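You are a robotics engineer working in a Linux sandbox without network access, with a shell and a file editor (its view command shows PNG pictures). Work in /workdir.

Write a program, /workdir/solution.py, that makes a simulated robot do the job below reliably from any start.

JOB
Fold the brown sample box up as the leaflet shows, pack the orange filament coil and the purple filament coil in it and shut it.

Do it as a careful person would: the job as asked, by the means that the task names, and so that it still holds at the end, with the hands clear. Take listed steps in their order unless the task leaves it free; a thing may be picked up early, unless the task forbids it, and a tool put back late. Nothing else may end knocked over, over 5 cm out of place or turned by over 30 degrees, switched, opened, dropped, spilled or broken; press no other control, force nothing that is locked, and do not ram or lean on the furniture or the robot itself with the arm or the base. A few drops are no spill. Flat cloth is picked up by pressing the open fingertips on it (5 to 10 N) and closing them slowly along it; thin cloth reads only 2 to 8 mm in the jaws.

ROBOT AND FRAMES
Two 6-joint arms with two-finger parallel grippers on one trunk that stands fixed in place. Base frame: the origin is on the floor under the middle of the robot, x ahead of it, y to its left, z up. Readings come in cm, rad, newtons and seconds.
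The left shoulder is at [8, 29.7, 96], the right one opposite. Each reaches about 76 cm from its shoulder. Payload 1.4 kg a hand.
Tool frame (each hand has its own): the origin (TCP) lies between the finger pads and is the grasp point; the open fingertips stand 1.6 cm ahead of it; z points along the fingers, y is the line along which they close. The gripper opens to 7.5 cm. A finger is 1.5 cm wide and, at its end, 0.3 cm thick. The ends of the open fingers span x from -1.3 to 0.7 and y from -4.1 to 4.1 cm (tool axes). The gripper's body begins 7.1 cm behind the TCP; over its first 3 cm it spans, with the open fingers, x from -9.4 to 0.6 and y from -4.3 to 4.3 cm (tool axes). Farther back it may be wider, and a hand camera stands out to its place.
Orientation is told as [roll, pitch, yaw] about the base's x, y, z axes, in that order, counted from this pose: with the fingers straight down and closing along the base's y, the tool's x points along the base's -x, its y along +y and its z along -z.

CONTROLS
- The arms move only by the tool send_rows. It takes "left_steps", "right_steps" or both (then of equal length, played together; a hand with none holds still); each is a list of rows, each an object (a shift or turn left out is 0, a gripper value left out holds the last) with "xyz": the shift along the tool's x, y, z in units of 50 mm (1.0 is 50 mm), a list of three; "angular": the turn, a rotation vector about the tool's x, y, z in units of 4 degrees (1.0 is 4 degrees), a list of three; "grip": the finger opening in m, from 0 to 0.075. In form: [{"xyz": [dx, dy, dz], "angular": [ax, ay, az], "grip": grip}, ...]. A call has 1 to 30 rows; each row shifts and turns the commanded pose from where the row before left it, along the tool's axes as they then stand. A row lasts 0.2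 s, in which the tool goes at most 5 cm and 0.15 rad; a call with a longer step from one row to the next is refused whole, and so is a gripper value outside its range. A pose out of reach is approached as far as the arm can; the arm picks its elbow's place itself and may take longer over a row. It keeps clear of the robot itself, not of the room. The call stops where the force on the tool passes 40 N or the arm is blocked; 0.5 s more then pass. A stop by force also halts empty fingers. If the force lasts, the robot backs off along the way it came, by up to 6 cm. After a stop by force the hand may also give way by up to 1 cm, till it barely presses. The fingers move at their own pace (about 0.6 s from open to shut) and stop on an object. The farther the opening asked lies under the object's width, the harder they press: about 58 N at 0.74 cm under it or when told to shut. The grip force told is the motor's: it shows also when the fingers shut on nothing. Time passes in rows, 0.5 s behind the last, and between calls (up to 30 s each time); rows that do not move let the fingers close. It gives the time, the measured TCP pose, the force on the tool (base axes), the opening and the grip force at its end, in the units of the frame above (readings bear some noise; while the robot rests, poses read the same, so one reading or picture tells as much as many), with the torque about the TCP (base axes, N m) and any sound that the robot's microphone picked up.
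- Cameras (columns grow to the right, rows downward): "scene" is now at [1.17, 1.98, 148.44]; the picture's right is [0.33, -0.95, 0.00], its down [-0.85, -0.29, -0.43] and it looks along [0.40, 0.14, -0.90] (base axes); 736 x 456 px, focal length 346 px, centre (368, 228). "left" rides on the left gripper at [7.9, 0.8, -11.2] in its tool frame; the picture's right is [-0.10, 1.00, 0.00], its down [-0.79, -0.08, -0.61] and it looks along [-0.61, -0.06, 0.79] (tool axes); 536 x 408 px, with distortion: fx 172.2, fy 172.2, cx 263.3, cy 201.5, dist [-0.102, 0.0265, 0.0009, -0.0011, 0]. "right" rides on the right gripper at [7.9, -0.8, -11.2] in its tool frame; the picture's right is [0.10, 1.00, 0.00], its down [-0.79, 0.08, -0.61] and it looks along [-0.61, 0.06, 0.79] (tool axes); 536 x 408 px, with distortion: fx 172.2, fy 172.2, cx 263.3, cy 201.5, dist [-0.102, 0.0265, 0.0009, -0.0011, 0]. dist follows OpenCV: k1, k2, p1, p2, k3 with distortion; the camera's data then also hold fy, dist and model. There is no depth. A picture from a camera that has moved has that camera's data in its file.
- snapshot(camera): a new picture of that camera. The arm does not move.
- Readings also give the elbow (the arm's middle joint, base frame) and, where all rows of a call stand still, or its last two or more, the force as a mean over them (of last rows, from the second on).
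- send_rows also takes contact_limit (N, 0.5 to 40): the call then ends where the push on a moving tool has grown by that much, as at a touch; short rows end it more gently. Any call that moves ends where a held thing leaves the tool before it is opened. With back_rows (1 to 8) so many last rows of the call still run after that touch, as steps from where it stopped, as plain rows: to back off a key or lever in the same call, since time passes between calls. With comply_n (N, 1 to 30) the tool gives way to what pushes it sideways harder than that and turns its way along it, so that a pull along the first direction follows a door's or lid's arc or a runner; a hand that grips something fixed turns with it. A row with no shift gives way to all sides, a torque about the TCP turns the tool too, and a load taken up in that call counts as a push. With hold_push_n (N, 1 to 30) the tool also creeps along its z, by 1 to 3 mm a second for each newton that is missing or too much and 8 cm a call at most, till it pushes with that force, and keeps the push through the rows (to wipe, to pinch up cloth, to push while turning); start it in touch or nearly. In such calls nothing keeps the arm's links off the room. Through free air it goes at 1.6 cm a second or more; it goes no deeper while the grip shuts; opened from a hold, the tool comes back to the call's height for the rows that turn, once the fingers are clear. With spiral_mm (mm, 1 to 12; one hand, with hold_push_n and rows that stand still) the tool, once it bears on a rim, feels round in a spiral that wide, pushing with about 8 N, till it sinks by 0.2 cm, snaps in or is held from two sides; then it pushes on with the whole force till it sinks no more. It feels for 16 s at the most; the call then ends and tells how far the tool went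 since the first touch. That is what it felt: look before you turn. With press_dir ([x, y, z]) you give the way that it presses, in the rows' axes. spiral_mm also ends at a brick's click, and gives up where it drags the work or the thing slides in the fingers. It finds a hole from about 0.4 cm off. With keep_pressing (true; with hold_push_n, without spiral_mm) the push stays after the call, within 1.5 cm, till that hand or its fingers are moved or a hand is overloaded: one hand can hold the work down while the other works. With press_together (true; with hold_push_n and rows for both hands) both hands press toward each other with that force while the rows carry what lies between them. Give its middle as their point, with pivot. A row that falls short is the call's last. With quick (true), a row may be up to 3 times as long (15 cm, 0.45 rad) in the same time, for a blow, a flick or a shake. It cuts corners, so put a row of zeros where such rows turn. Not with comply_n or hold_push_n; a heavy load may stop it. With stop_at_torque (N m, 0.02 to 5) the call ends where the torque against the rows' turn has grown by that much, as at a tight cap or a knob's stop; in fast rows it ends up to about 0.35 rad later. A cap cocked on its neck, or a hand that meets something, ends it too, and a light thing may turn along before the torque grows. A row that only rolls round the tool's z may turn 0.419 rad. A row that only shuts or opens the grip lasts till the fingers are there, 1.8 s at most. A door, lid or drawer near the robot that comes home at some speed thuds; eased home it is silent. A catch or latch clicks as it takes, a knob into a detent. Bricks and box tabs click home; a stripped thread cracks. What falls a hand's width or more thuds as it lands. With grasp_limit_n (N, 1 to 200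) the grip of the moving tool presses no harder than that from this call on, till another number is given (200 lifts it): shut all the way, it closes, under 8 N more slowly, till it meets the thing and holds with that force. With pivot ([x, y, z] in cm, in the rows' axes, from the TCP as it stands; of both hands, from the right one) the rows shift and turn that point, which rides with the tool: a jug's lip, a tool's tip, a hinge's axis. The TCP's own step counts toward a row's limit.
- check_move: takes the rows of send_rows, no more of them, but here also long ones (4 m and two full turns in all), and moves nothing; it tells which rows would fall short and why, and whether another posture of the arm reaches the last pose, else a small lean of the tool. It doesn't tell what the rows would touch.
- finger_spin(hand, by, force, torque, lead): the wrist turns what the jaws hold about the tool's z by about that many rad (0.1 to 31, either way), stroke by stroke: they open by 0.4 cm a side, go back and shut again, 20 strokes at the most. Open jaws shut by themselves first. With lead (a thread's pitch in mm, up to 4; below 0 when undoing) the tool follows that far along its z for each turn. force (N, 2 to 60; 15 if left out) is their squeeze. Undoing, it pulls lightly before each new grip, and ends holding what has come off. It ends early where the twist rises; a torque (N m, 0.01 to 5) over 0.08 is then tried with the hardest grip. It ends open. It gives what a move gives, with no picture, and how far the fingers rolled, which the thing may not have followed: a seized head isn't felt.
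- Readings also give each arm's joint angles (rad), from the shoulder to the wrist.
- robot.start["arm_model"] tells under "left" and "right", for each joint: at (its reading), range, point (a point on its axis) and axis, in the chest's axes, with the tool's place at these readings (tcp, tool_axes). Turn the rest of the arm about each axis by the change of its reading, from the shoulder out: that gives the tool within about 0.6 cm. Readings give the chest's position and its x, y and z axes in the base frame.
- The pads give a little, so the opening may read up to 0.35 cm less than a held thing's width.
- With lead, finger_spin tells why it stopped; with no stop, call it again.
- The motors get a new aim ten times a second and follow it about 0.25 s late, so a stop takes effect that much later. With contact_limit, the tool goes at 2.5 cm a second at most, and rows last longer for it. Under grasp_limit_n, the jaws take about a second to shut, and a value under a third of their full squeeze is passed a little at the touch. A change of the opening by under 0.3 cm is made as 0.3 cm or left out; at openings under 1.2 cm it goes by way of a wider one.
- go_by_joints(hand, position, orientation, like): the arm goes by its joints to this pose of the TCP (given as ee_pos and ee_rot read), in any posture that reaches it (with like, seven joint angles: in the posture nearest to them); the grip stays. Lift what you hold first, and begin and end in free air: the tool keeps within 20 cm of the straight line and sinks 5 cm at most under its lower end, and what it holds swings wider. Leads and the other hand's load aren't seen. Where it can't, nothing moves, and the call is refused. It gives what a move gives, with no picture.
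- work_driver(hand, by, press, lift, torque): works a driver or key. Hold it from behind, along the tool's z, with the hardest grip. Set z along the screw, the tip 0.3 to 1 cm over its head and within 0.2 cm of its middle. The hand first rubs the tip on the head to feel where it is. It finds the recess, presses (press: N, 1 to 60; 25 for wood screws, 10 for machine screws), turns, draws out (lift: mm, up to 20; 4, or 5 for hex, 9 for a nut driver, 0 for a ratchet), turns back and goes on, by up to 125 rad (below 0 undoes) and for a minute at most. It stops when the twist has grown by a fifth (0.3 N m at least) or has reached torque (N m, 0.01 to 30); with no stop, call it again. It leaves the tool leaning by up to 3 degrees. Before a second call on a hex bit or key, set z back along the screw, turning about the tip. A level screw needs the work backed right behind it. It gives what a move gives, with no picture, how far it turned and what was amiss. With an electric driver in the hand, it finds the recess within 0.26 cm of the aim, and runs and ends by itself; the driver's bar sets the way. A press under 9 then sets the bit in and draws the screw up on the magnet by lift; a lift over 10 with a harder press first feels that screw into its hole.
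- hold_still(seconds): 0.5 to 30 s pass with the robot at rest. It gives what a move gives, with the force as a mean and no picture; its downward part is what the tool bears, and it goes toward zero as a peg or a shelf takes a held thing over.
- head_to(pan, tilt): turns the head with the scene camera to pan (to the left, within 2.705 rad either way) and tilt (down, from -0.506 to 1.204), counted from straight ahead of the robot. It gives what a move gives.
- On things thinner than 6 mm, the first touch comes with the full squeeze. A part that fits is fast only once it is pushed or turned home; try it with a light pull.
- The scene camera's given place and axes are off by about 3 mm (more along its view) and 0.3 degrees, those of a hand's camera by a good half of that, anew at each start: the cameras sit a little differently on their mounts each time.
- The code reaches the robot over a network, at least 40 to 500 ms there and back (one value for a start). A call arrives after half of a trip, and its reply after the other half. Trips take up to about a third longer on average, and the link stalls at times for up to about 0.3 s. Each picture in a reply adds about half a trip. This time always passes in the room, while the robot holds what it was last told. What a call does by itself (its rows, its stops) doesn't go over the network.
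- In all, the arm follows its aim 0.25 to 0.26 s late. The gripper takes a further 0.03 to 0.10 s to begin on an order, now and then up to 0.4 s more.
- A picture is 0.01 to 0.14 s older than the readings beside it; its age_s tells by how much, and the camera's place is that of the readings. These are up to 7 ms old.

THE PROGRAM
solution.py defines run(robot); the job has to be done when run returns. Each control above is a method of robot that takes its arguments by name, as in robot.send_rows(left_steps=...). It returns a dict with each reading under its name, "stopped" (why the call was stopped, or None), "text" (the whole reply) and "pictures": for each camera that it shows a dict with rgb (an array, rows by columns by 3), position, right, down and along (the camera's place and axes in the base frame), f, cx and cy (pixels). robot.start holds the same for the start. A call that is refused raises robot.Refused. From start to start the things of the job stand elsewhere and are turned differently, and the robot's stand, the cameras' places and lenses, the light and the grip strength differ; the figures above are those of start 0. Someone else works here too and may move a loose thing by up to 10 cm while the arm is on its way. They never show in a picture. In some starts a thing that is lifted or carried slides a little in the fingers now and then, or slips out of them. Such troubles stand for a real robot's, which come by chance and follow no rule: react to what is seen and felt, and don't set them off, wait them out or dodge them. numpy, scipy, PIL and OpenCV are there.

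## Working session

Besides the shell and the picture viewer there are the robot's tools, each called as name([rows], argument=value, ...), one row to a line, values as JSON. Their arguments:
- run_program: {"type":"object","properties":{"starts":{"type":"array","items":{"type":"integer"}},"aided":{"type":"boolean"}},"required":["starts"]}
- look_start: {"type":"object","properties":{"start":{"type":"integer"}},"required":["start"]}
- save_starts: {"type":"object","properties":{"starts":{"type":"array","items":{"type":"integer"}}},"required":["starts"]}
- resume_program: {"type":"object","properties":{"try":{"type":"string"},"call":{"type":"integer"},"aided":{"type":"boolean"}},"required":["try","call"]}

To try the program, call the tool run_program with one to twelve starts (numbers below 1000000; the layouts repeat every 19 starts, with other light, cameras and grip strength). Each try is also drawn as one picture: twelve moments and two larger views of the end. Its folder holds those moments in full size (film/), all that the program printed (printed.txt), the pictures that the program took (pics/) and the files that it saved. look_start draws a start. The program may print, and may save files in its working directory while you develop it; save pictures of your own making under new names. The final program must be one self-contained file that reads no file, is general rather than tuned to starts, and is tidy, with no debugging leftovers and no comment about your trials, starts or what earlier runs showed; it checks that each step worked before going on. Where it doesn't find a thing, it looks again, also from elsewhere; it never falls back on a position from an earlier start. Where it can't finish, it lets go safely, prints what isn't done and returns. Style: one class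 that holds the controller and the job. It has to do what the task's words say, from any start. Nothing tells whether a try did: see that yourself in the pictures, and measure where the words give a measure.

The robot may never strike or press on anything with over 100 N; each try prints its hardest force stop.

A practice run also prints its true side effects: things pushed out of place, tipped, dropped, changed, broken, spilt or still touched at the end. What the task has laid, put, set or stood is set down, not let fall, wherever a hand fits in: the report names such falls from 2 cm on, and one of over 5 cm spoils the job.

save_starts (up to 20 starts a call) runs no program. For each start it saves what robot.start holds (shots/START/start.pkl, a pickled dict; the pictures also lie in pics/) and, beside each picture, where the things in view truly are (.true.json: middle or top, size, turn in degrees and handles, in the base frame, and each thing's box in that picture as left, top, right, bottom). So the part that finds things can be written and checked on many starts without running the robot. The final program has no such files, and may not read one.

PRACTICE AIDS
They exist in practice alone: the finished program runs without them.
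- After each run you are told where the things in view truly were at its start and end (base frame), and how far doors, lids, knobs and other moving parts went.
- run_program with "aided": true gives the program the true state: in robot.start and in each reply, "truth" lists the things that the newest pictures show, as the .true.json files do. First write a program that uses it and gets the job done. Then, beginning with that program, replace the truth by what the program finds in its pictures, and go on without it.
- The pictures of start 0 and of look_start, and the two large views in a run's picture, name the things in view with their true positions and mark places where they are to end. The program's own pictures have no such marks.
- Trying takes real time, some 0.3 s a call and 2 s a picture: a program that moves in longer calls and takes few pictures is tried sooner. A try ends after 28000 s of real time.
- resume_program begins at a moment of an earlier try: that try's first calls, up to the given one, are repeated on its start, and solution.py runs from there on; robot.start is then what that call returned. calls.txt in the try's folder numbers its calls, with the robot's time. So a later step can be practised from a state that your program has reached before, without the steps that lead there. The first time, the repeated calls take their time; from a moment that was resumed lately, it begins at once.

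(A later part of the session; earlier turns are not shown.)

```bash
cd /workdir; for r in runs/011*; do echo $r; grep -v "^#" $r/trace.txt | cut -c1-170; done
```

```text
runs/011_start12
PRY flap 22 26
     down outer 5.41,-0.09 inner -2.03,0.22 gap 7.45 grip 0.1 angle 0.1
     shut outer 4.55,-0.10 inner -2.09,0.20 gap 6.65 grip 20.6 angle 0.7
     roll outer 1.54,1.89 inner -0.29,0.73 gap 2.17 grip 0.1 angle 3.6
     free outer 6.10,1.06 inner -1.38,1.36 gap 7.49 grip 0.1 angle 3.6
PRY ('wing', 1) 22 26
     down outer 4.97,-0.59 inner -2.47,-0.15 gap 7.45 grip 0.1 angle 0.4
     shut outer 4.46,-0.59 inner -2.22,-0.21 gap 6.69 grip 20.0 angle 0.3
     roll outer 2.17,1.80 inner -0.11,0.51 gap 2.62 grip 0.0 angle 3.2
     free outer 5.87,1.07 inner -1.58,1.27 gap 7.45 grip 0.0 angle 3.2
PRY ('wing', -1) 22 26
     down outer 6.42,-0.20 inner -1.03,-0.11 gap 7.45 grip 0.0 angle 0.3
     shut outer 5.85,-0.21 inner -0.84,-0.14 gap 6.69 grip 20.1 angle 0.2
     roll outer 4.47,2.54 inner 1.79,0.48 gap 3.38 grip 0.1 angle 4.9
     free outer 3.80,0.87 inner -3.65,1.13 gap 7.45 grip 0.0 angle 4.9
PRY ('side', -1) 22 26
     down outer 6.51,0.12 inner -0.93,0.52 gap 7.45 grip 0.0 angle 0.2
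     shut outer 5.69,0.11 inner 0.08,0.30 gap 5.62 grip 19.3 angle 0.3
   TEXT left hand OOR: row 2 (row 2: the arm would meet the robot's body; short by 1.0 cm and 0.052 rad)
     roll outer 5.80,0.35 inner 0.86,0.38 gap 4.94 grip 16.0 angle 2.4
     free outer 4.68,2.22 inner -2.74,3.24 gap 7.49 grip 0.0 angle 0.0
   TEXT left hand OOR: row 4 (row 4: the arm would meet the robot's body; short by 0.4 cm and 0.017 rad)
     down outer 6.32,0.54 inner -1.16,0.91 gap 7.49 grip 0.0 angle 0.0
   TEXT left hand OOR: row 4 (row 4: the arm would meet the robot's body; short by 0.4 cm and 0.017 rad)
     shut outer 5.80,0.28 inner -0.16,0.61 gap 5.97 grip 0.0 angle -0.0
   TEXT left hand OOR: row 7 (row 7: the arm would meet the robot's body; short by 0.3 cm and 0.017 rad)
     roll outer 4.58,0.48 inner 1.84,0.37 gap 2.74 grip 0.5 angle 0.0
     free outer 6.26,1.66 inner -1.20,2.26 gap 7.49 grip 0.0 angle 0.0
   TEXT left hand OOR: row 6 (row 6: the arm would meet the robot's body; short by 0.3 cm and 0.0 rad)
     down outer 6.72,0.11 inner -0.77,0.33 gap 7.49 grip 0.0 angle 0.0
     shut outer 6.53,0.09 inner -0.77,0.29 gap 7.3 grip 5.5 angle 0.1
   TEXT left hand OOR: row 1 (row 1: the arm would meet the robot's body; short by 1.5 cm and 0.07 rad)
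     roll outer 5.88,0.09 inner -0.85,0.30 gap 6.73 grip 7.1 angle 0.1
     free outer 5.24,1.08 inner -2.20,1.90 gap 7.49 grip 0.0 angle 0.1
   TEXT left hand OOR: row 7 (row 7: the arm would meet the robot's body; short by 0.5 cm and 0.017 rad)
     down outer 6.57,0.12 inner -0.87,0.32 gap 7.45 grip 0.0 angle 0.1
     shut outer 5.76,0.10 inner -0.81,0.31 gap 6.57 grip 10.3 angle 0.1
   TEXT left hand OOR: row 1 (row 1: the arm would meet the robot's body; short by 2.1 cm and 0.105 rad)
     roll outer 5.76,0.12 inner -0.81,0.31 gap 6.57 grip 10.7 angle 0.1
     free outer 4.55,1.15 inner -2.68,2.18 gap 7.3 grip 0.1 angle 0.1
     clamp outer 1.10,0.40 inner 1.10,0.40 gap 0.0 grip 35.6 angle 0.0
     over outer 1.09,0.42 inner 1.09,0.42 gap 0.0 grip 36.0 angle 0.0
     end outer 2.12,8.18 inner -0.88,8.21 gap 3.0 grip 0.0 angle 0.0
PRY ('side', 1) 22 26
     down outer 6.07,-0.33 inner -1.37,0.04 gap 7.45 grip 0.1 angle 0.1
     shut outer 5.41,-0.49 inner -1.46,-0.11 gap 6.88 grip 19.0 angle 0.1
   TEXT stopped in row 8 (left hand): the force on the tool passed its limit at 40 N (the readings are from after the stop); CMD=MEAS
     roll outer 6.27,2.02 inner -0.67,0.70 gap 7.07 grip 0.0 angle 0.1
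     free outer 6.53,0.38 inner -0.82,0.82 gap 7.37 grip 0.1 angle 0.1
     down outer 5.84,-0.43 inner -1.48,-0.04 gap 7.33 grip 0.1 angle 0.1
     shut outer 5.87,0.30 inner -0.88,0.56 gap 6.76 grip 8.8 angle 0.1
     roll outer 2.44,2.91 inner -0.69,0.68 gap 3.84 grip 0.1 angle 3.6
     free outer 5.37,0.98 inner -2.12,1.18 gap 7.49 grip 0.1 angle 3.2
     down outer 4.38,-0.35 inner -3.06,0.15 gap 7.45 grip 0.1 angle 1.8
     shut outer 3.39,0.53 inner 3.39,0.53 gap 0.0 grip 18.8 angle 0.6
     clamp outer 2.87,0.58 inner 2.87,0.58 gap 0.0 grip 39.1 angle 0.8
     over outer 2.85,0.57 inner 2.85,0.57 gap 0.0 grip 39.2 angle 1.1
     end outer 3.40,7.74 inner 0.44,7.79 gap 2.96 grip 0.0 angle 2.8
PRY inner 22 26
     down outer 6.51,-0.29 inner -0.97,0.08 gap 7.49 grip 0.1 angle -0.0
     shut outer 6.03,-0.21 inner -0.62,0.10 gap 6.65 grip 18.6 angle 0.0
     roll outer 5.59,3.31 inner 1.04,0.71 gap 5.24 grip 18.3 angle 29.2
     free outer 7.93,0.93 inner 0.45,1.30 gap 7.49 grip 0.0 angle 8.0
runs/011_start16
PRY flap 10 22
     down outer 5.49,0.05 inner -1.99,0.33 gap 7.49 grip 0.1 angle 0.0
   TEXT stopped in row 1 (left hand): the force on the tool passed its limit at 40 N (the readings are from after the stop); CMD=MEAS
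     shut outer 5.02,0.31 inner -1.89,0.55 gap 6.91 grip 1.4 angle 0.2
     roll outer 2.43,2.29 inner -0.45,0.57 gap 3.35 grip 0.0 angle 6.7
     free outer 5.44,0.52 inner -2.05,0.86 gap 7.49 grip 0.0 angle 6.7
PRY ('wing', 1) 10 22
     down outer 4.95,-0.28 inner -2.49,0.14 gap 7.45 grip 0.0 angle 0.3
   TEXT stopped in row 1 (left hand): the force on the tool passed its limit at 40 N (the readings are from after the stop); CMD=MEAS
     shut outer 5.48,0.31 inner -1.71,0.55 gap 7.2 grip 0.0 angle 0.3
     roll outer 2.32,2.11 inner -0.60,0.54 gap 3.31 grip 0.0 angle 0.2
     free outer 5.34,0.35 inner -2.15,0.68 gap 7.49 grip 0.0 angle 0.4
PRY ('wing', -1) 10 22
   TEXT left hand OOR: row 6 (row 6: the arm would meet the robot's body; short by 0.5 cm and 0.017 rad)
     down outer 6.17,0.08 inner -1.31,0.32 gap 7.49 grip 0.1 angle 0.2
     shut outer 5.28,0.20 inner -0.97,0.47 gap 6.26 grip 0.1 angle 0.4
   TEXT left hand OOR: row 5 (row 5: the arm would meet the robot's body; short by 0.7 cm and 0.035 rad)
     roll outer 5.03,0.53 inner 0.24,0.37 gap 4.79 grip 10.5 angle 4.2
     free outer 5.20,1.20 inner -2.27,1.79 gap 7.49 grip 0.0 angle 1.2
PRY ('side', -1) 10 22
     down outer 6.87,-0.13 inner -0.58,0.13 gap 7.45 grip 0.0 angle 0.2
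     shut outer 6.43,-0.18 inner -0.62,0.11 gap 7.06 grip 10.5 angle 0.2
     roll outer 2.13,2.20 inner -0.06,0.62 gap 2.7 grip 0.1 angle 0.2
     free outer 7.84,0.93 inner 0.35,1.15 gap 7.49 grip 0.0 angle 0.2
     down outer 6.57,-0.01 inner -0.88,0.21 gap 7.45 grip 0.0 angle 0.2
     shut outer 5.79,0.36 inner 1.29,0.45 gap 4.5 grip 8.9 angle 1.8
   TEXT stopped in row 4 (left hand): the force on the tool passed its limit at 40 N (the readings are from after the stop); CMD=MEAS
     roll outer 5.73,0.54 inner 1.37,0.48 gap 4.36 grip 0.1 angle 0.0
     free outer 7.51,0.63 inner 0.02,0.88 gap 7.49 grip 0.1 angle 0.0
     down outer 6.92,0.03 inner -0.57,0.18 gap 7.49 grip 0.1 angle 0.1
     shut outer 5.77,0.39 inner 1.23,0.48 gap 4.54 grip 6.3 angle 1.9
     roll outer 2.12,0.52 inner 2.12,0.52 gap 0.0 grip 32.2 angle -0.0
     free outer 5.61,0.84 inner -1.87,1.15 gap 7.49 grip 0.0 angle 0.3
     down outer 6.42,0.02 inner -1.02,0.35 gap 7.45 grip 0.0 angle 0.3
     shut outer 5.79,0.30 inner 0.57,0.40 gap 5.22 grip 6.2 angle 1.5
     roll outer 2.15,1.05 inner 1.85,0.78 gap 0.4 grip 0.1 angle -0.0
     free outer 6.90,0.89 inner -0.58,1.12 gap 7.49 grip 0.1 angle 0.3
     clamp outer 0.44,0.40 inner 0.44,0.40 gap 0.0 grip 43.9 angle 0.0
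     over outer 0.37,0.43 inner 0.37,0.43 gap 0.0 grip 43.0 angle 0.0
     end outer 1.70,8.22 inner -1.29,8.23 gap 2.99 grip 0.0 angle 0.1
PRY ('side', 1) 10 22
     down outer 6.10,-0.39 inner -1.38,0.00 gap 7.49 grip 0.1 angle 0.2
     shut outer 5.45,-0.33 inner -1.13,0.02 gap 6.59 grip 11.4 angle 0.3
     roll outer 2.96,2.65 inner -1.01,0.45 gap 4.54 grip 0.0 angle 2.7
     free outer 5.34,0.94 inner -2.11,1.16 gap 7.45 grip 0.0 angle 2.7
     down outer 5.72,-0.36 inner -1.68,0.03 gap 7.42 grip 0.2 angle 2.8
     shut outer 5.73,0.39 inner 0.73,0.49 gap 5.0 grip 7.1 angle 5.9
     roll outer 1.83,1.32 inner 0.60,0.49 gap 1.48 grip 0.1 angle 1.7
     free outer 5.96,0.84 inner -1.52,1.12 gap 7.49 grip 0.0 angle 2.5
     down outer 5.63,-0.38 inner -1.84,0.11 gap 7.49 grip 0.1 angle 2.7
     shut outer 5.73,0.38 inner 0.95,0.49 gap 4.79 grip 7.2 angle 6.0
     roll outer 1.23,0.81 inner 1.23,0.81 gap 0.0 grip 19.0 angle 2.6
     free outer 5.80,0.97 inner -1.69,1.21 gap 7.49 grip 0.0 angle 2.5
     down outer 5.79,-0.33 inner -1.64,0.10 gap 7.45 grip 0.2 angle 2.5
     shut outer 5.86,0.25 inner 0.06,0.42 gap 5.8 grip 5.8 angle 3.5
     roll outer 2.92,2.60 inner 0.01,0.55 gap 3.56 grip 0.1 angle 7.2
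     free outer 5.85,0.98 inner -1.64,1.16 gap 7.49 grip 0.5 angle 7.1
     clamp outer 5.35,0.42 inner 5.35,0.42 gap 0.0 grip 44.8 angle 2.0
     over outer 5.16,0.41 inner 5.16,0.41 gap 0.0 grip 44.8 angle 2.0
     end outer 6.18,7.51 inner 3.16,7.58 gap 3.02 grip 0.1 angle 6.1
PRY inner 10 22
     down outer 6.73,-0.12 inner -0.71,0.19 gap 7.45 grip 0.0 angle -0.0
     shut outer 6.51,-0.08 inner -0.51,0.17 gap 7.02 grip 5.7 angle -0.0
     roll outer 4.20,3.12 inner -0.22,0.62 gap 5.08 grip 0.0 angle -0.3
     free outer 5.65,1.17 inner -1.83,1.43 gap 7.49 grip 0.1 angle -0.3
runs/011_start18
PRY flap 15 24
     down outer 5.72,0.02 inner -1.78,0.29 gap 7.5 grip 0.0 angle 0.1
     shut outer 4.76,-0.04 inner -1.80,0.23 gap 6.57 grip 13.0 angle 0.1
     roll outer 2.44,2.76 inner -1.12,0.55 gap 4.19 grip 0.0 angle 6.8
     free outer 4.47,1.01 inner -3.01,1.30 gap 7.48 grip 0.0 angle 4.5
PRY ('wing', 1) 15 24
     down outer 5.13,-0.45 inner -2.33,-0.07 gap 7.48 grip 0.1 angle 0.2
     shut outer 4.66,-0.29 inner -2.06,0.04 gap 6.73 grip 10.1 angle 0.2
     roll outer 2.99,2.55 inner -0.87,0.39 gap 4.42 grip 0.2 angle 6.6
     free outer 5.87,0.98 inner -1.63,1.17 gap 7.5 grip 0.1 angle 6.6
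PRY ('wing', -1) 15 24
     down outer 6.53,-0.26 inner -0.95,-0.16 gap 7.49 grip 0.0 angle 0.2
     shut outer 5.65,-0.25 inner -1.00,-0.12 gap 6.65 grip 13.5 angle 0.4
     roll outer 3.91,2.87 inner -0.31,0.34 gap 4.93 grip 0.1 angle 7.7
     free outer 4.58,0.89 inner -2.90,1.06 gap 7.49 grip 0.0 angle 6.8
PRY ('side', -1) 15 24
     down outer 6.91,-0.10 inner -0.54,0.09 gap 7.45 grip 0.1 angle 0.1
     shut outer 6.25,-0.11 inner -0.33,0.01 gap 6.58 grip 12.7 angle 0.2
     roll outer 3.94,2.99 inner -0.24,0.55 gap 4.84 grip 0.0 angle 4.8
     free outer 5.51,0.62 inner -1.99,0.88 gap 7.5 grip 0.0 angle 2.7
     down outer 5.94,0.07 inner -1.47,0.52 gap 7.43 grip 0.0 angle 2.4
     shut outer 5.22,0.42 inner 5.22,0.42 gap 0.0 grip 20.8 angle 2.2
     clamp outer 4.48,0.41 inner 4.48,0.41 gap 0.0 grip 34.6 angle 2.2
     over outer 4.45,0.42 inner 4.45,0.42 gap 0.0 grip 34.9 angle 2.2
     end outer 4.93,8.07 inner 1.92,8.08 gap 3.01 grip 0.1 angle 4.2
PRY ('side', 1) 15 24
     down outer 5.82,-0.35 inner -1.61,0.06 gap 7.45 grip 0.0 angle 0.2
     shut outer 5.38,-0.38 inner -1.62,0.01 gap 7.01 grip 11.1 angle 0.2
     roll outer 2.82,2.61 inner -1.09,0.36 gap 4.51 grip 0.1 angle 5.0
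     free outer 5.81,0.94 inner -1.69,1.15 gap 7.5 grip 0.1 angle 5.0
     down outer 6.08,-0.44 inner -1.35,0.04 gap 7.45 grip 0.2 angle 4.9
     shut outer 5.61,0.07 inner 0.00,0.32 gap 5.61 grip 5.5 angle 5.8
     roll outer 4.12,3.46 inner -0.33,0.32 gap 5.45 grip 8.3 angle 43.8
     free outer 5.84,1.24 inner -1.66,1.43 gap 7.5 grip 0.0 angle 16.3
     down outer 5.56,-0.50 inner -1.87,-0.06 gap 7.45 grip 0.0 angle 16.0
     shut outer 5.55,0.07 inner -1.33,0.36 gap 6.89 grip 6.5 angle 16.0
     roll outer 3.93,3.64 inner -0.06,0.70 gap 4.96 grip 5.6 angle 55.2
     free outer 5.99,1.82 inner -1.47,1.97 gap 7.46 grip 0.0 angle 24.3
   TEXT stopped in row 5 (left hand): the force on the tool passed its limit at 40 N (the readings are from after the stop); CMD=MEAS
     down outer 5.42,0.20 inner -2.01,0.67 gap 7.45 grip 0.1 angle 24.1
     shut outer 5.07,-0.12 inner -1.26,0.18 gap 6.34 grip 6.6 angle 24.4
     roll outer 3.53,3.21 inner -0.37,0.37 gap 4.83 grip 7.1 angle 65.6
     free outer 6.03,1.79 inner -1.46,1.91 gap 7.49 grip 0.1 angle 30.2
     clamp outer 0.55,3.39 inner 0.23,3.39 gap 0.32 grip 20.0 angle 86.1
     over outer -0.28,3.27 inner -0.61,3.19 gap 0.34 grip 21.2 angle 99.8
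     end outer 3.72,7.37 inner 0.78,7.45 gap 2.95 grip 0.1 angle 51.1
PRY inner 15 24
     down outer 7.04,-0.15 inner -0.42,0.03 gap 7.46 grip 0.0 angle 0.0
   TEXT stopped in row 1 (left hand): the arm was blocked (hand on something outside); CMD=MEAS
     shut outer 6.51,0.51 inner 0.10,0.67 gap 6.41 grip 1.7 angle 0.6
     roll outer 3.82,2.02 inner 1.31,0.55 gap 2.91 grip 0.0 angle 1.7
     free outer 7.22,0.45 inner -0.27,0.65 gap 7.5 grip 0.1 angle 2.0
```

```bash
cd /workdir && ls && cat build.sh && wc -l src/*.py exp.py && cat src/a_head.py
```

```text
__pycache__
an.py
build.sh
cal.pkl
cal.py
cal2.pkl
cal2.py
cal3.py
exp.py
fr.py
geo.py
kin.py
ld.py
lib0.py
lib1.py
mont.py
outl.py
pics
runs
shots
solution.py
src
start0
tab.py
trk.py
v
vis0.py
#!/bin/sh
cd /workdir; cat src/a_head.py src/b_ctrl.py src/c_job.py src/dev.py exp.py > solution.py; python3 -m py_compile solution.py
  287 src/a_head.py
  271 src/b_ctrl.py
    0 src/c_job.py
   91 src/dev.py
   47 exp.py
  696 total
"""Fold a flat mailer box, pack two filament coils in it and shut it.

Lengths are in cm. The box frame has its origin on the table under the middle of the box's floor:
u runs towards the far side wall, v towards the lid, w up. Side -1 is near the robot, side +1 far.
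"""
import re
from collections import namedtuple
from types import SimpleNamespace

import cv2
import numpy as np
from scipy.spatial.transform import Rotation

TABLE = 74.0
CARD = 0.3
TIP = 1.6  # the fingertips stand this far ahead of the TCP
HANDS = ("left", "right")
DOWN = np.diag([-1.0, 1.0, -1.0])
JOINTS = [0, 1, 3, 4, 5, 6]


def unit(vector):
    vector = np.asarray(vector, float)
    return vector / np.maximum(np.linalg.norm(vector, axis=-1, keepdims=True), 1e-9)


def turn(rotvec):
    """The rotation matrix of a rotation vector."""
    return cv2.Rodrigues(np.asarray(rotvec, float))[0]


def rotvec(matrix):
    return Rotation.from_matrix(matrix).as_rotvec()


def about(axis, degrees):
    return turn(unit(axis) * np.radians(degrees))


def yawed(degrees):
    return about([0, 0, 1], degrees)


def nearest_rotation(matrix):
    left, _, right = np.linalg.svd(np.asarray(matrix, float))
    return left @ right


def box_panels():
    """name: (parent, a point on the crease, the crease's axis, outline), all on the flat blank."""
    def mirrored(half):
        return half + [(-u, v) for u, v in reversed(half)]

    panels = {
        "floor": (None, (0, 0), (1, 0), mirrored([(7.65, -8.15), (7.65, 8.15)])),
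        "front": ("floor", (0, -8.15), (-1, 0), mirrored([(7.65, -13.96), (7.65, -8.15)])),
        "top": ("front", (0, -13.96), (-1, 0), mirrored([(7.35, -14.64), (7.35, -13.96)])),
        "inner": ("top", (0, -14.64), (-1, 0), mirrored([(7.15, -20.25), (7.3, -14.64)])),
        "back": ("floor", (0, 8.15), (1, 0), mirrored([(7.65, 8.15), (7.65, 13.97)])),
        "lid": ("back", (0, 13.97), (1, 0), mirrored([(7.2, 13.97), (7.2, 29.29)])),
        "flap": ("lid", (0, 29.29), (1, 0), mirrored([(6.75, 29.29), (5.6, 34.3)])),
    }
    side = [(7.65, -7.82), (13.45, -7.82), (13.45, 7.82), (7.65, 7.82)]
    ear = [(7.95, 7.82), (13.25, 7.82), (13.25, 12.1), (12.2, 13.72), (7.95, 13.72)]
    wing = [(7.2, 14.55), (8.2, 14.7), (9.3, 15.4), (10.9, 17.4), (12.2, 19.9), (12.2, 26.6), (7.2, 28.6)]
    for s in (-1, 1):
        panels["side", s] = ("floor", (7.65 * s, 0), (0, -s), [(s * u, v) for u, v in side])
        panels["wing", s] = ("lid", (7.2 * s, 0), (0, -s), [(s * u, v) for u, v in wing])
        for end in (-1, 1):
            panels["ear", s, end] = (("side", s), (0, 7.82 * end), (end, 0), [(s * u, end * v) for u, v in ear])
    return panels


PANELS = box_panels()


def panel_frames(folds):
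    """name: (rotation, shift) that carry a point of the flat blank's mid-plane into the box frame."""
    frames = {None: (np.eye(3), np.array([0, 0, CARD / 2]))}
    for name, (parent, point, axis, _) in PANELS.items():
        rotation, shift = frames[parent]
        fold = about([*axis, 0], folds.get(name, 0.0))
        point = np.array([*point, 0.0])
        frames[name] = (rotation @ fold, shift + rotation @ (point - fold @ point))
    return frames


def panel_sides(name):
    """The start, end and outward normal of each side of a panel's outline."""
    corners = np.array(PANELS[name][3], float)
    ends = np.roll(corners, -1, 0)
    normals = unit((ends - corners)[:, ::-1])  * [1, -1]
    normals *= np.sign(((corners - corners.mean(0)) * normals).sum(1))[:, None]
    return corners, ends, normals


def edge_samples(spacing):
    """Points along cut edges and creases: panel, point, direction, outward normal, is a crease."""
    def on_crease(name, point):
        _, origin, axis, outline = PANELS[name]
        off = np.subtract(outline + [point], origin)
        across, along = off @ [axis[1], -axis[0]], off @ axis
        hinged = along[:-1][np.abs(across[:-1]) < 0.01]
        return name != "floor" and abs(across[-1]) < 0.01 and hinged.min() < along[-1] < hinged.max()

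    found = []
    for index, name in enumerate(PANELS):
        children = [child for child in PANELS if PANELS[child][0] == name]
        for start, end, normal in zip(*panel_sides(name)):
            length = np.linalg.norm(end - start)
            count = int(length / spacing)
            for part in (np.arange(count) + 0.5) / max(count, 1):
                point = start + part * (end - start)
                if not any(on_crease(child, point) for child in children):
                    found.append((index, [*point, 0], [*unit(end - start), 0], [*normal, 0], on_crease(name, point)))
    return [np.array(column) for column in zip(*found)]


SIDES = {name: panel_sides(name) for name in PANELS}
SAMPLES = edge_samples(0.9)
NAMES = list(PANELS)
CARRIED = np.eye(len(NAMES), dtype=bool)  # [panel, crease]: folding that crease moves that panel
for _index, _name in enumerate(NAMES[1:], 1):
    CARRIED[_index] |= CARRIED[NAMES.index(PANELS[_name][0])]

# The estimate: the box's x, y and yaw, the folds (degrees), and for each arm its errors
# (six joint zeros in rad, the base's shift, the camera's shift on its mount), then the head camera's shift and turn.
BOX = slice(0, 3)
FOLDS = slice(3, 3 + len(NAMES))
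ERRORS = {"left": slice(FOLDS.stop, FOLDS.stop + 12), "right": slice(FOLDS.stop + 12, FOLDS.stop + 24)}
HEAD = slice(FOLDS.stop + 24, FOLDS.stop + 30)
SIZE = HEAD.stop
JOINT_FRICTION = np.array([0.004, 0.023, 0.018, 0.031, 0.025, 0.030])  # rad that a joint trails its command
JOINT_STIFFNESS = np.array([8000, 8000, 8000, 1000, 1000, 1000])  # N cm per rad
Waypoint = namedtuple("Waypoint", "position rotation grip push aside step")
Row = namedtuple("Row", "joints grip push aside miss")


def camera_of(picture):
    axes = nearest_rotation(np.array([picture["right"], picture["down"], picture["along"]]).T)
    return SimpleNamespace(position=np.array(picture["position"], float), axes=axes, f=picture["f"],
                           centre=np.array([picture["cx"], picture["cy"]]), rgb=picture["rgb"],
                           dist=np.array(picture.get("dist", np.zeros(5)), float))


def project(camera, points):
    local = (points - camera.position) @ camera.axes
    depth = np.maximum(local[..., 2], 1e-3)
    x, y = local[..., 0] / depth, local[..., 1] / depth
    r2 = np.minimum(x * x + y * y, 20)
    k1, k2, p1, p2, k3 = camera.dist
    gain = 1 + r2 * (k1 + r2 * (k2 + r2 * k3))
    return camera.centre + camera.f * np.stack([x * gain + 2 * p1 * x * y + p2 * (r2 + 2 * x * x),
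                                                y * gain + 2 * p2 * x * y + p1 * (r2 + 2 * y * y)], -1)


def colour_features(rgb):
    """Brightness, redness and greenness on a log scale, so that the light's strength drops out."""
    log = np.log(cv2.GaussianBlur(rgb.astype(np.float32), (0, 0), 0.6) + 12)
    red, green, blue = cv2.split(log)
    return cv2.merge([(red + green + blue) / 3, 2 * (red - blue), 3 * green - 1.5 * (red + blue)])


def placed_panels(state):
    """Rotation and shift of every panel in the base frame."""
    frames = panel_frames(dict(zip(NAMES, state[FOLDS])))
    yaw = yawed(state[2])
    return (np.array([yaw @ frames[name][0] for name in NAMES]),
            np.array([yaw @ frames[name][1] + [state[0], state[1], TABLE] for name in NAMES]))


def edge_profiles(camera, features, state, reach, panels=None):
    """For each edge sample in view: how much the picture looks like that edge, reach pixels to either side."""
    rotations, shifts = placed_panels(state)
    chosen = slice(None) if panels is None else panels[SAMPLES[0]]
    panel, point, along, outward, crease = (column[chosen] for column in SAMPLES)
    point, along, outward = (np.einsum("nij,nj->ni", rotations[panel], v) for v in (point, along, outward))
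    point += shifts[panel]
    view = unit(camera.position - point)
    distance = np.linalg.norm(camera.position - point, axis=1)
    seen = view @ camera.axes[:, 2] < -0.3
    for index, name in enumerate(NAMES):
        start, eye = (point - shifts[index]) @ rotations[index], (camera.position - shifts[index]) @ rotations[index]
        part = start[:, 2] / (start[:, 2] - eye[2] + 1e-9)
        hit = start[:, :2] + part[:, None] * (eye[:2] - start[:, :2])
        corners, _, normals = SIDES[name]
        inside = ((hit[:, None] - corners) * normals).sum(2).max(1) < 0.3
        seen &= ~(inside & (np.abs(start[:, 2]) > 0.2) & (part > 0) & (part < 1) & (panel != index))
    face = rotations[panel][:, :, 2]
    rim = point + face * np.sign((face * view).sum(1))[:, None] * CARD / 2
    point = np.where((((outward * view).sum(1) > 0) & ~crease)[:, None], point, rim)
    pixel = project(camera, point)
    seen &= (pixel > 5).all(1) & (pixel < np.array(features.shape[1::-1]) - 5).all(1)
    if seen.sum() < 3:
        return None
    panel, point, along, outward, crease, rim, pixel, distance = (
        v[seen] for v in (panel, point, along, outward, crease, rim, pixel, distance))
    tangent = unit(project(camera, point + 0.1 * along) - pixel)
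    normal = tangent[:, ::-1] * [1, -1]
    normal *= np.sign(((project(camera, point + 0.1 * outward) - pixel) * normal).sum(1) + 1e-9)[:, None]
    thickness = np.abs(((project(camera, rim) - pixel) * normal).sum(1))
    scale = np.clip(0.13 * camera.f / distance, 0.75, 2.0)
    offsets = np.arange(-reach, reach + 0.01, 0.5)
    smear = (np.linspace(-2.4, 2.4, 5) * scale[:, None])[:, None, :, None] * tangent[:, None, None]

    def colours(aside):
        grid = pixel[:, None, None] + (offsets + aside[:, None])[:, :, None, None] * normal[:, None, None] + smear
        taken = cv2.remap(features, grid.reshape(len(pixel), -1, 2).astype(np.float32), None, cv2.INTER_LINEAR,
                          borderMode=cv2.BORDER_REPLICATE)
        return taken.reshape(len(pixel), len(offsets), 5, 3).mean(2)

    inner, middle, outer = (colours(k * (thickness + 1.5 * scale)) for k in (-1, 0, 1))
    before, after = colours(-3 * scale)[..., 0], colours(3 * scale)[..., 0]
    cut = np.linalg.norm(inner - outer, axis=2) + 2 * np.maximum(np.minimum(inner, outer) - middle, 0)[..., 0]
    groove = 2.5 * np.maximum((before + after) / 2 - middle[..., 0] - np.abs(before - after) / 4, 0)
    flat = crease & (np.abs(state[FOLDS])[panel] < 20)
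    response = np.sqrt(np.where(flat[:, None], groove, cut)) * ((inner[..., 1] > 0.25) & (outer[..., 1] > 0.15))
    slope = np.stack([((project(camera, point + 0.01 * e) - pixel) * normal).sum(1) / 0.01 for e in np.eye(3)], 1)
    hinges = [(shifts[i] + rotations[i] @ [*PANELS[name][1], 0], rotations[i] @ [*PANELS[name][2], 0])
              for i, name in enumerate(NAMES)]
    by_state = np.zeros((len(pixel), FOLDS.stop))
    by_state[:, :2] = slope[:, :2]
    by_state[:, 2] = np.radians(np.cross(point - [state[0], state[1], 0], slope)[:, 2])
    for index, (origin, axis) in enumerate(hinges[1:], 1):
        by_state[:, FOLDS.start + index] = np.radians(np.cross(point - origin, slope) @ axis) * CARRIED[panel, index]
    by_camera = -np.hstack([slope, np.cross(point - camera.position, slope)])
    return SimpleNamespace(panel=panel, pixel=pixel, normal=normal, offsets=offsets, response=response,
                           by_state=by_state, by_camera=by_camera)


def arm_of(start, hand):
    model, chest = start["arm_model"][hand], np.array(start["chest position"])
    return SimpleNamespace(at=np.array(model["at"])[JOINTS], limits=np.array(model["range"])[JOINTS],
                           points=np.array(model["point"])[JOINTS] + chest, axes=unit(np.array(model["axis"])[JOINTS]),
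                           tcp=np.array(model["tcp"]) + chest, tool=nearest_rotation(np.array(model["tool_axes"]).T))


def forward(arm, joints):
    """The TCP, the tool's axes, and a point on and the direction of each joint's axis."""
    rotation, shift, points, axes = np.eye(3), np.zeros(3), [], []
    for point, axis, angle in zip(arm.points, arm.axes, joints - arm.at):
        points.append(rotation @ point + shift)
        axes.append(rotation @ axis)
        rotation = rotation @ turn(axis * angle)
        shift = points[-1] - rotation @ point
    return rotation @ arm.tcp + shift, rotation @ arm.tool, np.array(points), np.array(axes)


def jacobian(point, points, axes):
    arms = point - points
    return np.vstack([(axes[:, [1, 2, 0]] * arms[:, [2, 0, 1]] - axes[:, [2, 0, 1]] * arms[:, [1, 2, 0]]).T, axes.T])


def inverse(arm, position, rotation, joints, low, high):
    """Joint angles between low and high for a pose, and by how much (cm) they miss it."""
    weights = np.array([1, 1, 1, 12, 12, 12])
    for _ in range(40):
        tcp, tool, points, axes = forward(arm, joints)
        error = np.r_[position - tcp, cv2.Rodrigues(rotation @ tool.T)[0][:, 0]] * weights
        if error @ error < 1e-4:
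            break
        slope = jacobian(tcp, points, axes) * weights[:, None]
        step = np.linalg.solve(slope.T @ slope + 0.5 * np.eye(6), slope.T @ error)
        stuck = ((joints <= low) & (step < 0)) | ((joints >= high) & (step > 0))
        if stuck.any():
            slope[:, stuck] = 0
            step = np.linalg.solve(slope.T @ slope + 0.5 * np.eye(6), slope.T @ error)
        if np.abs(step).max() < 2e-4:
            break
        joints = np.clip(joints + step * min(1, 0.4 / np.abs(step).max()), low, high)
    return joints, np.linalg.norm(error)


def sag(arm, joints):
    """How far the hand's weight bends the wrist joints beyond their readings."""
    _, tool, points, axes = forward(arm, joints)
    moment = np.cross(points[5] - points, [0, 0, -1.0]) + np.cross(2.2 * tool[:, 2], [0, 0, -1.0])
    return (moment * axes).sum(1) * [0, 0, 0, 0.0025, 0.0025, 0]


def lean(yaw, towards=0.0, tilt=0.0):
    """The upright tool turned by yaw (0: its camera on the -u side), its fingers then tilted towards a bearing."""
    return yawed(towards) @ about([0, -1, 0], tilt) @ yawed(yaw - towards) @ DOWN


class Stuck(Exception):
    """The job cannot go on."""
```

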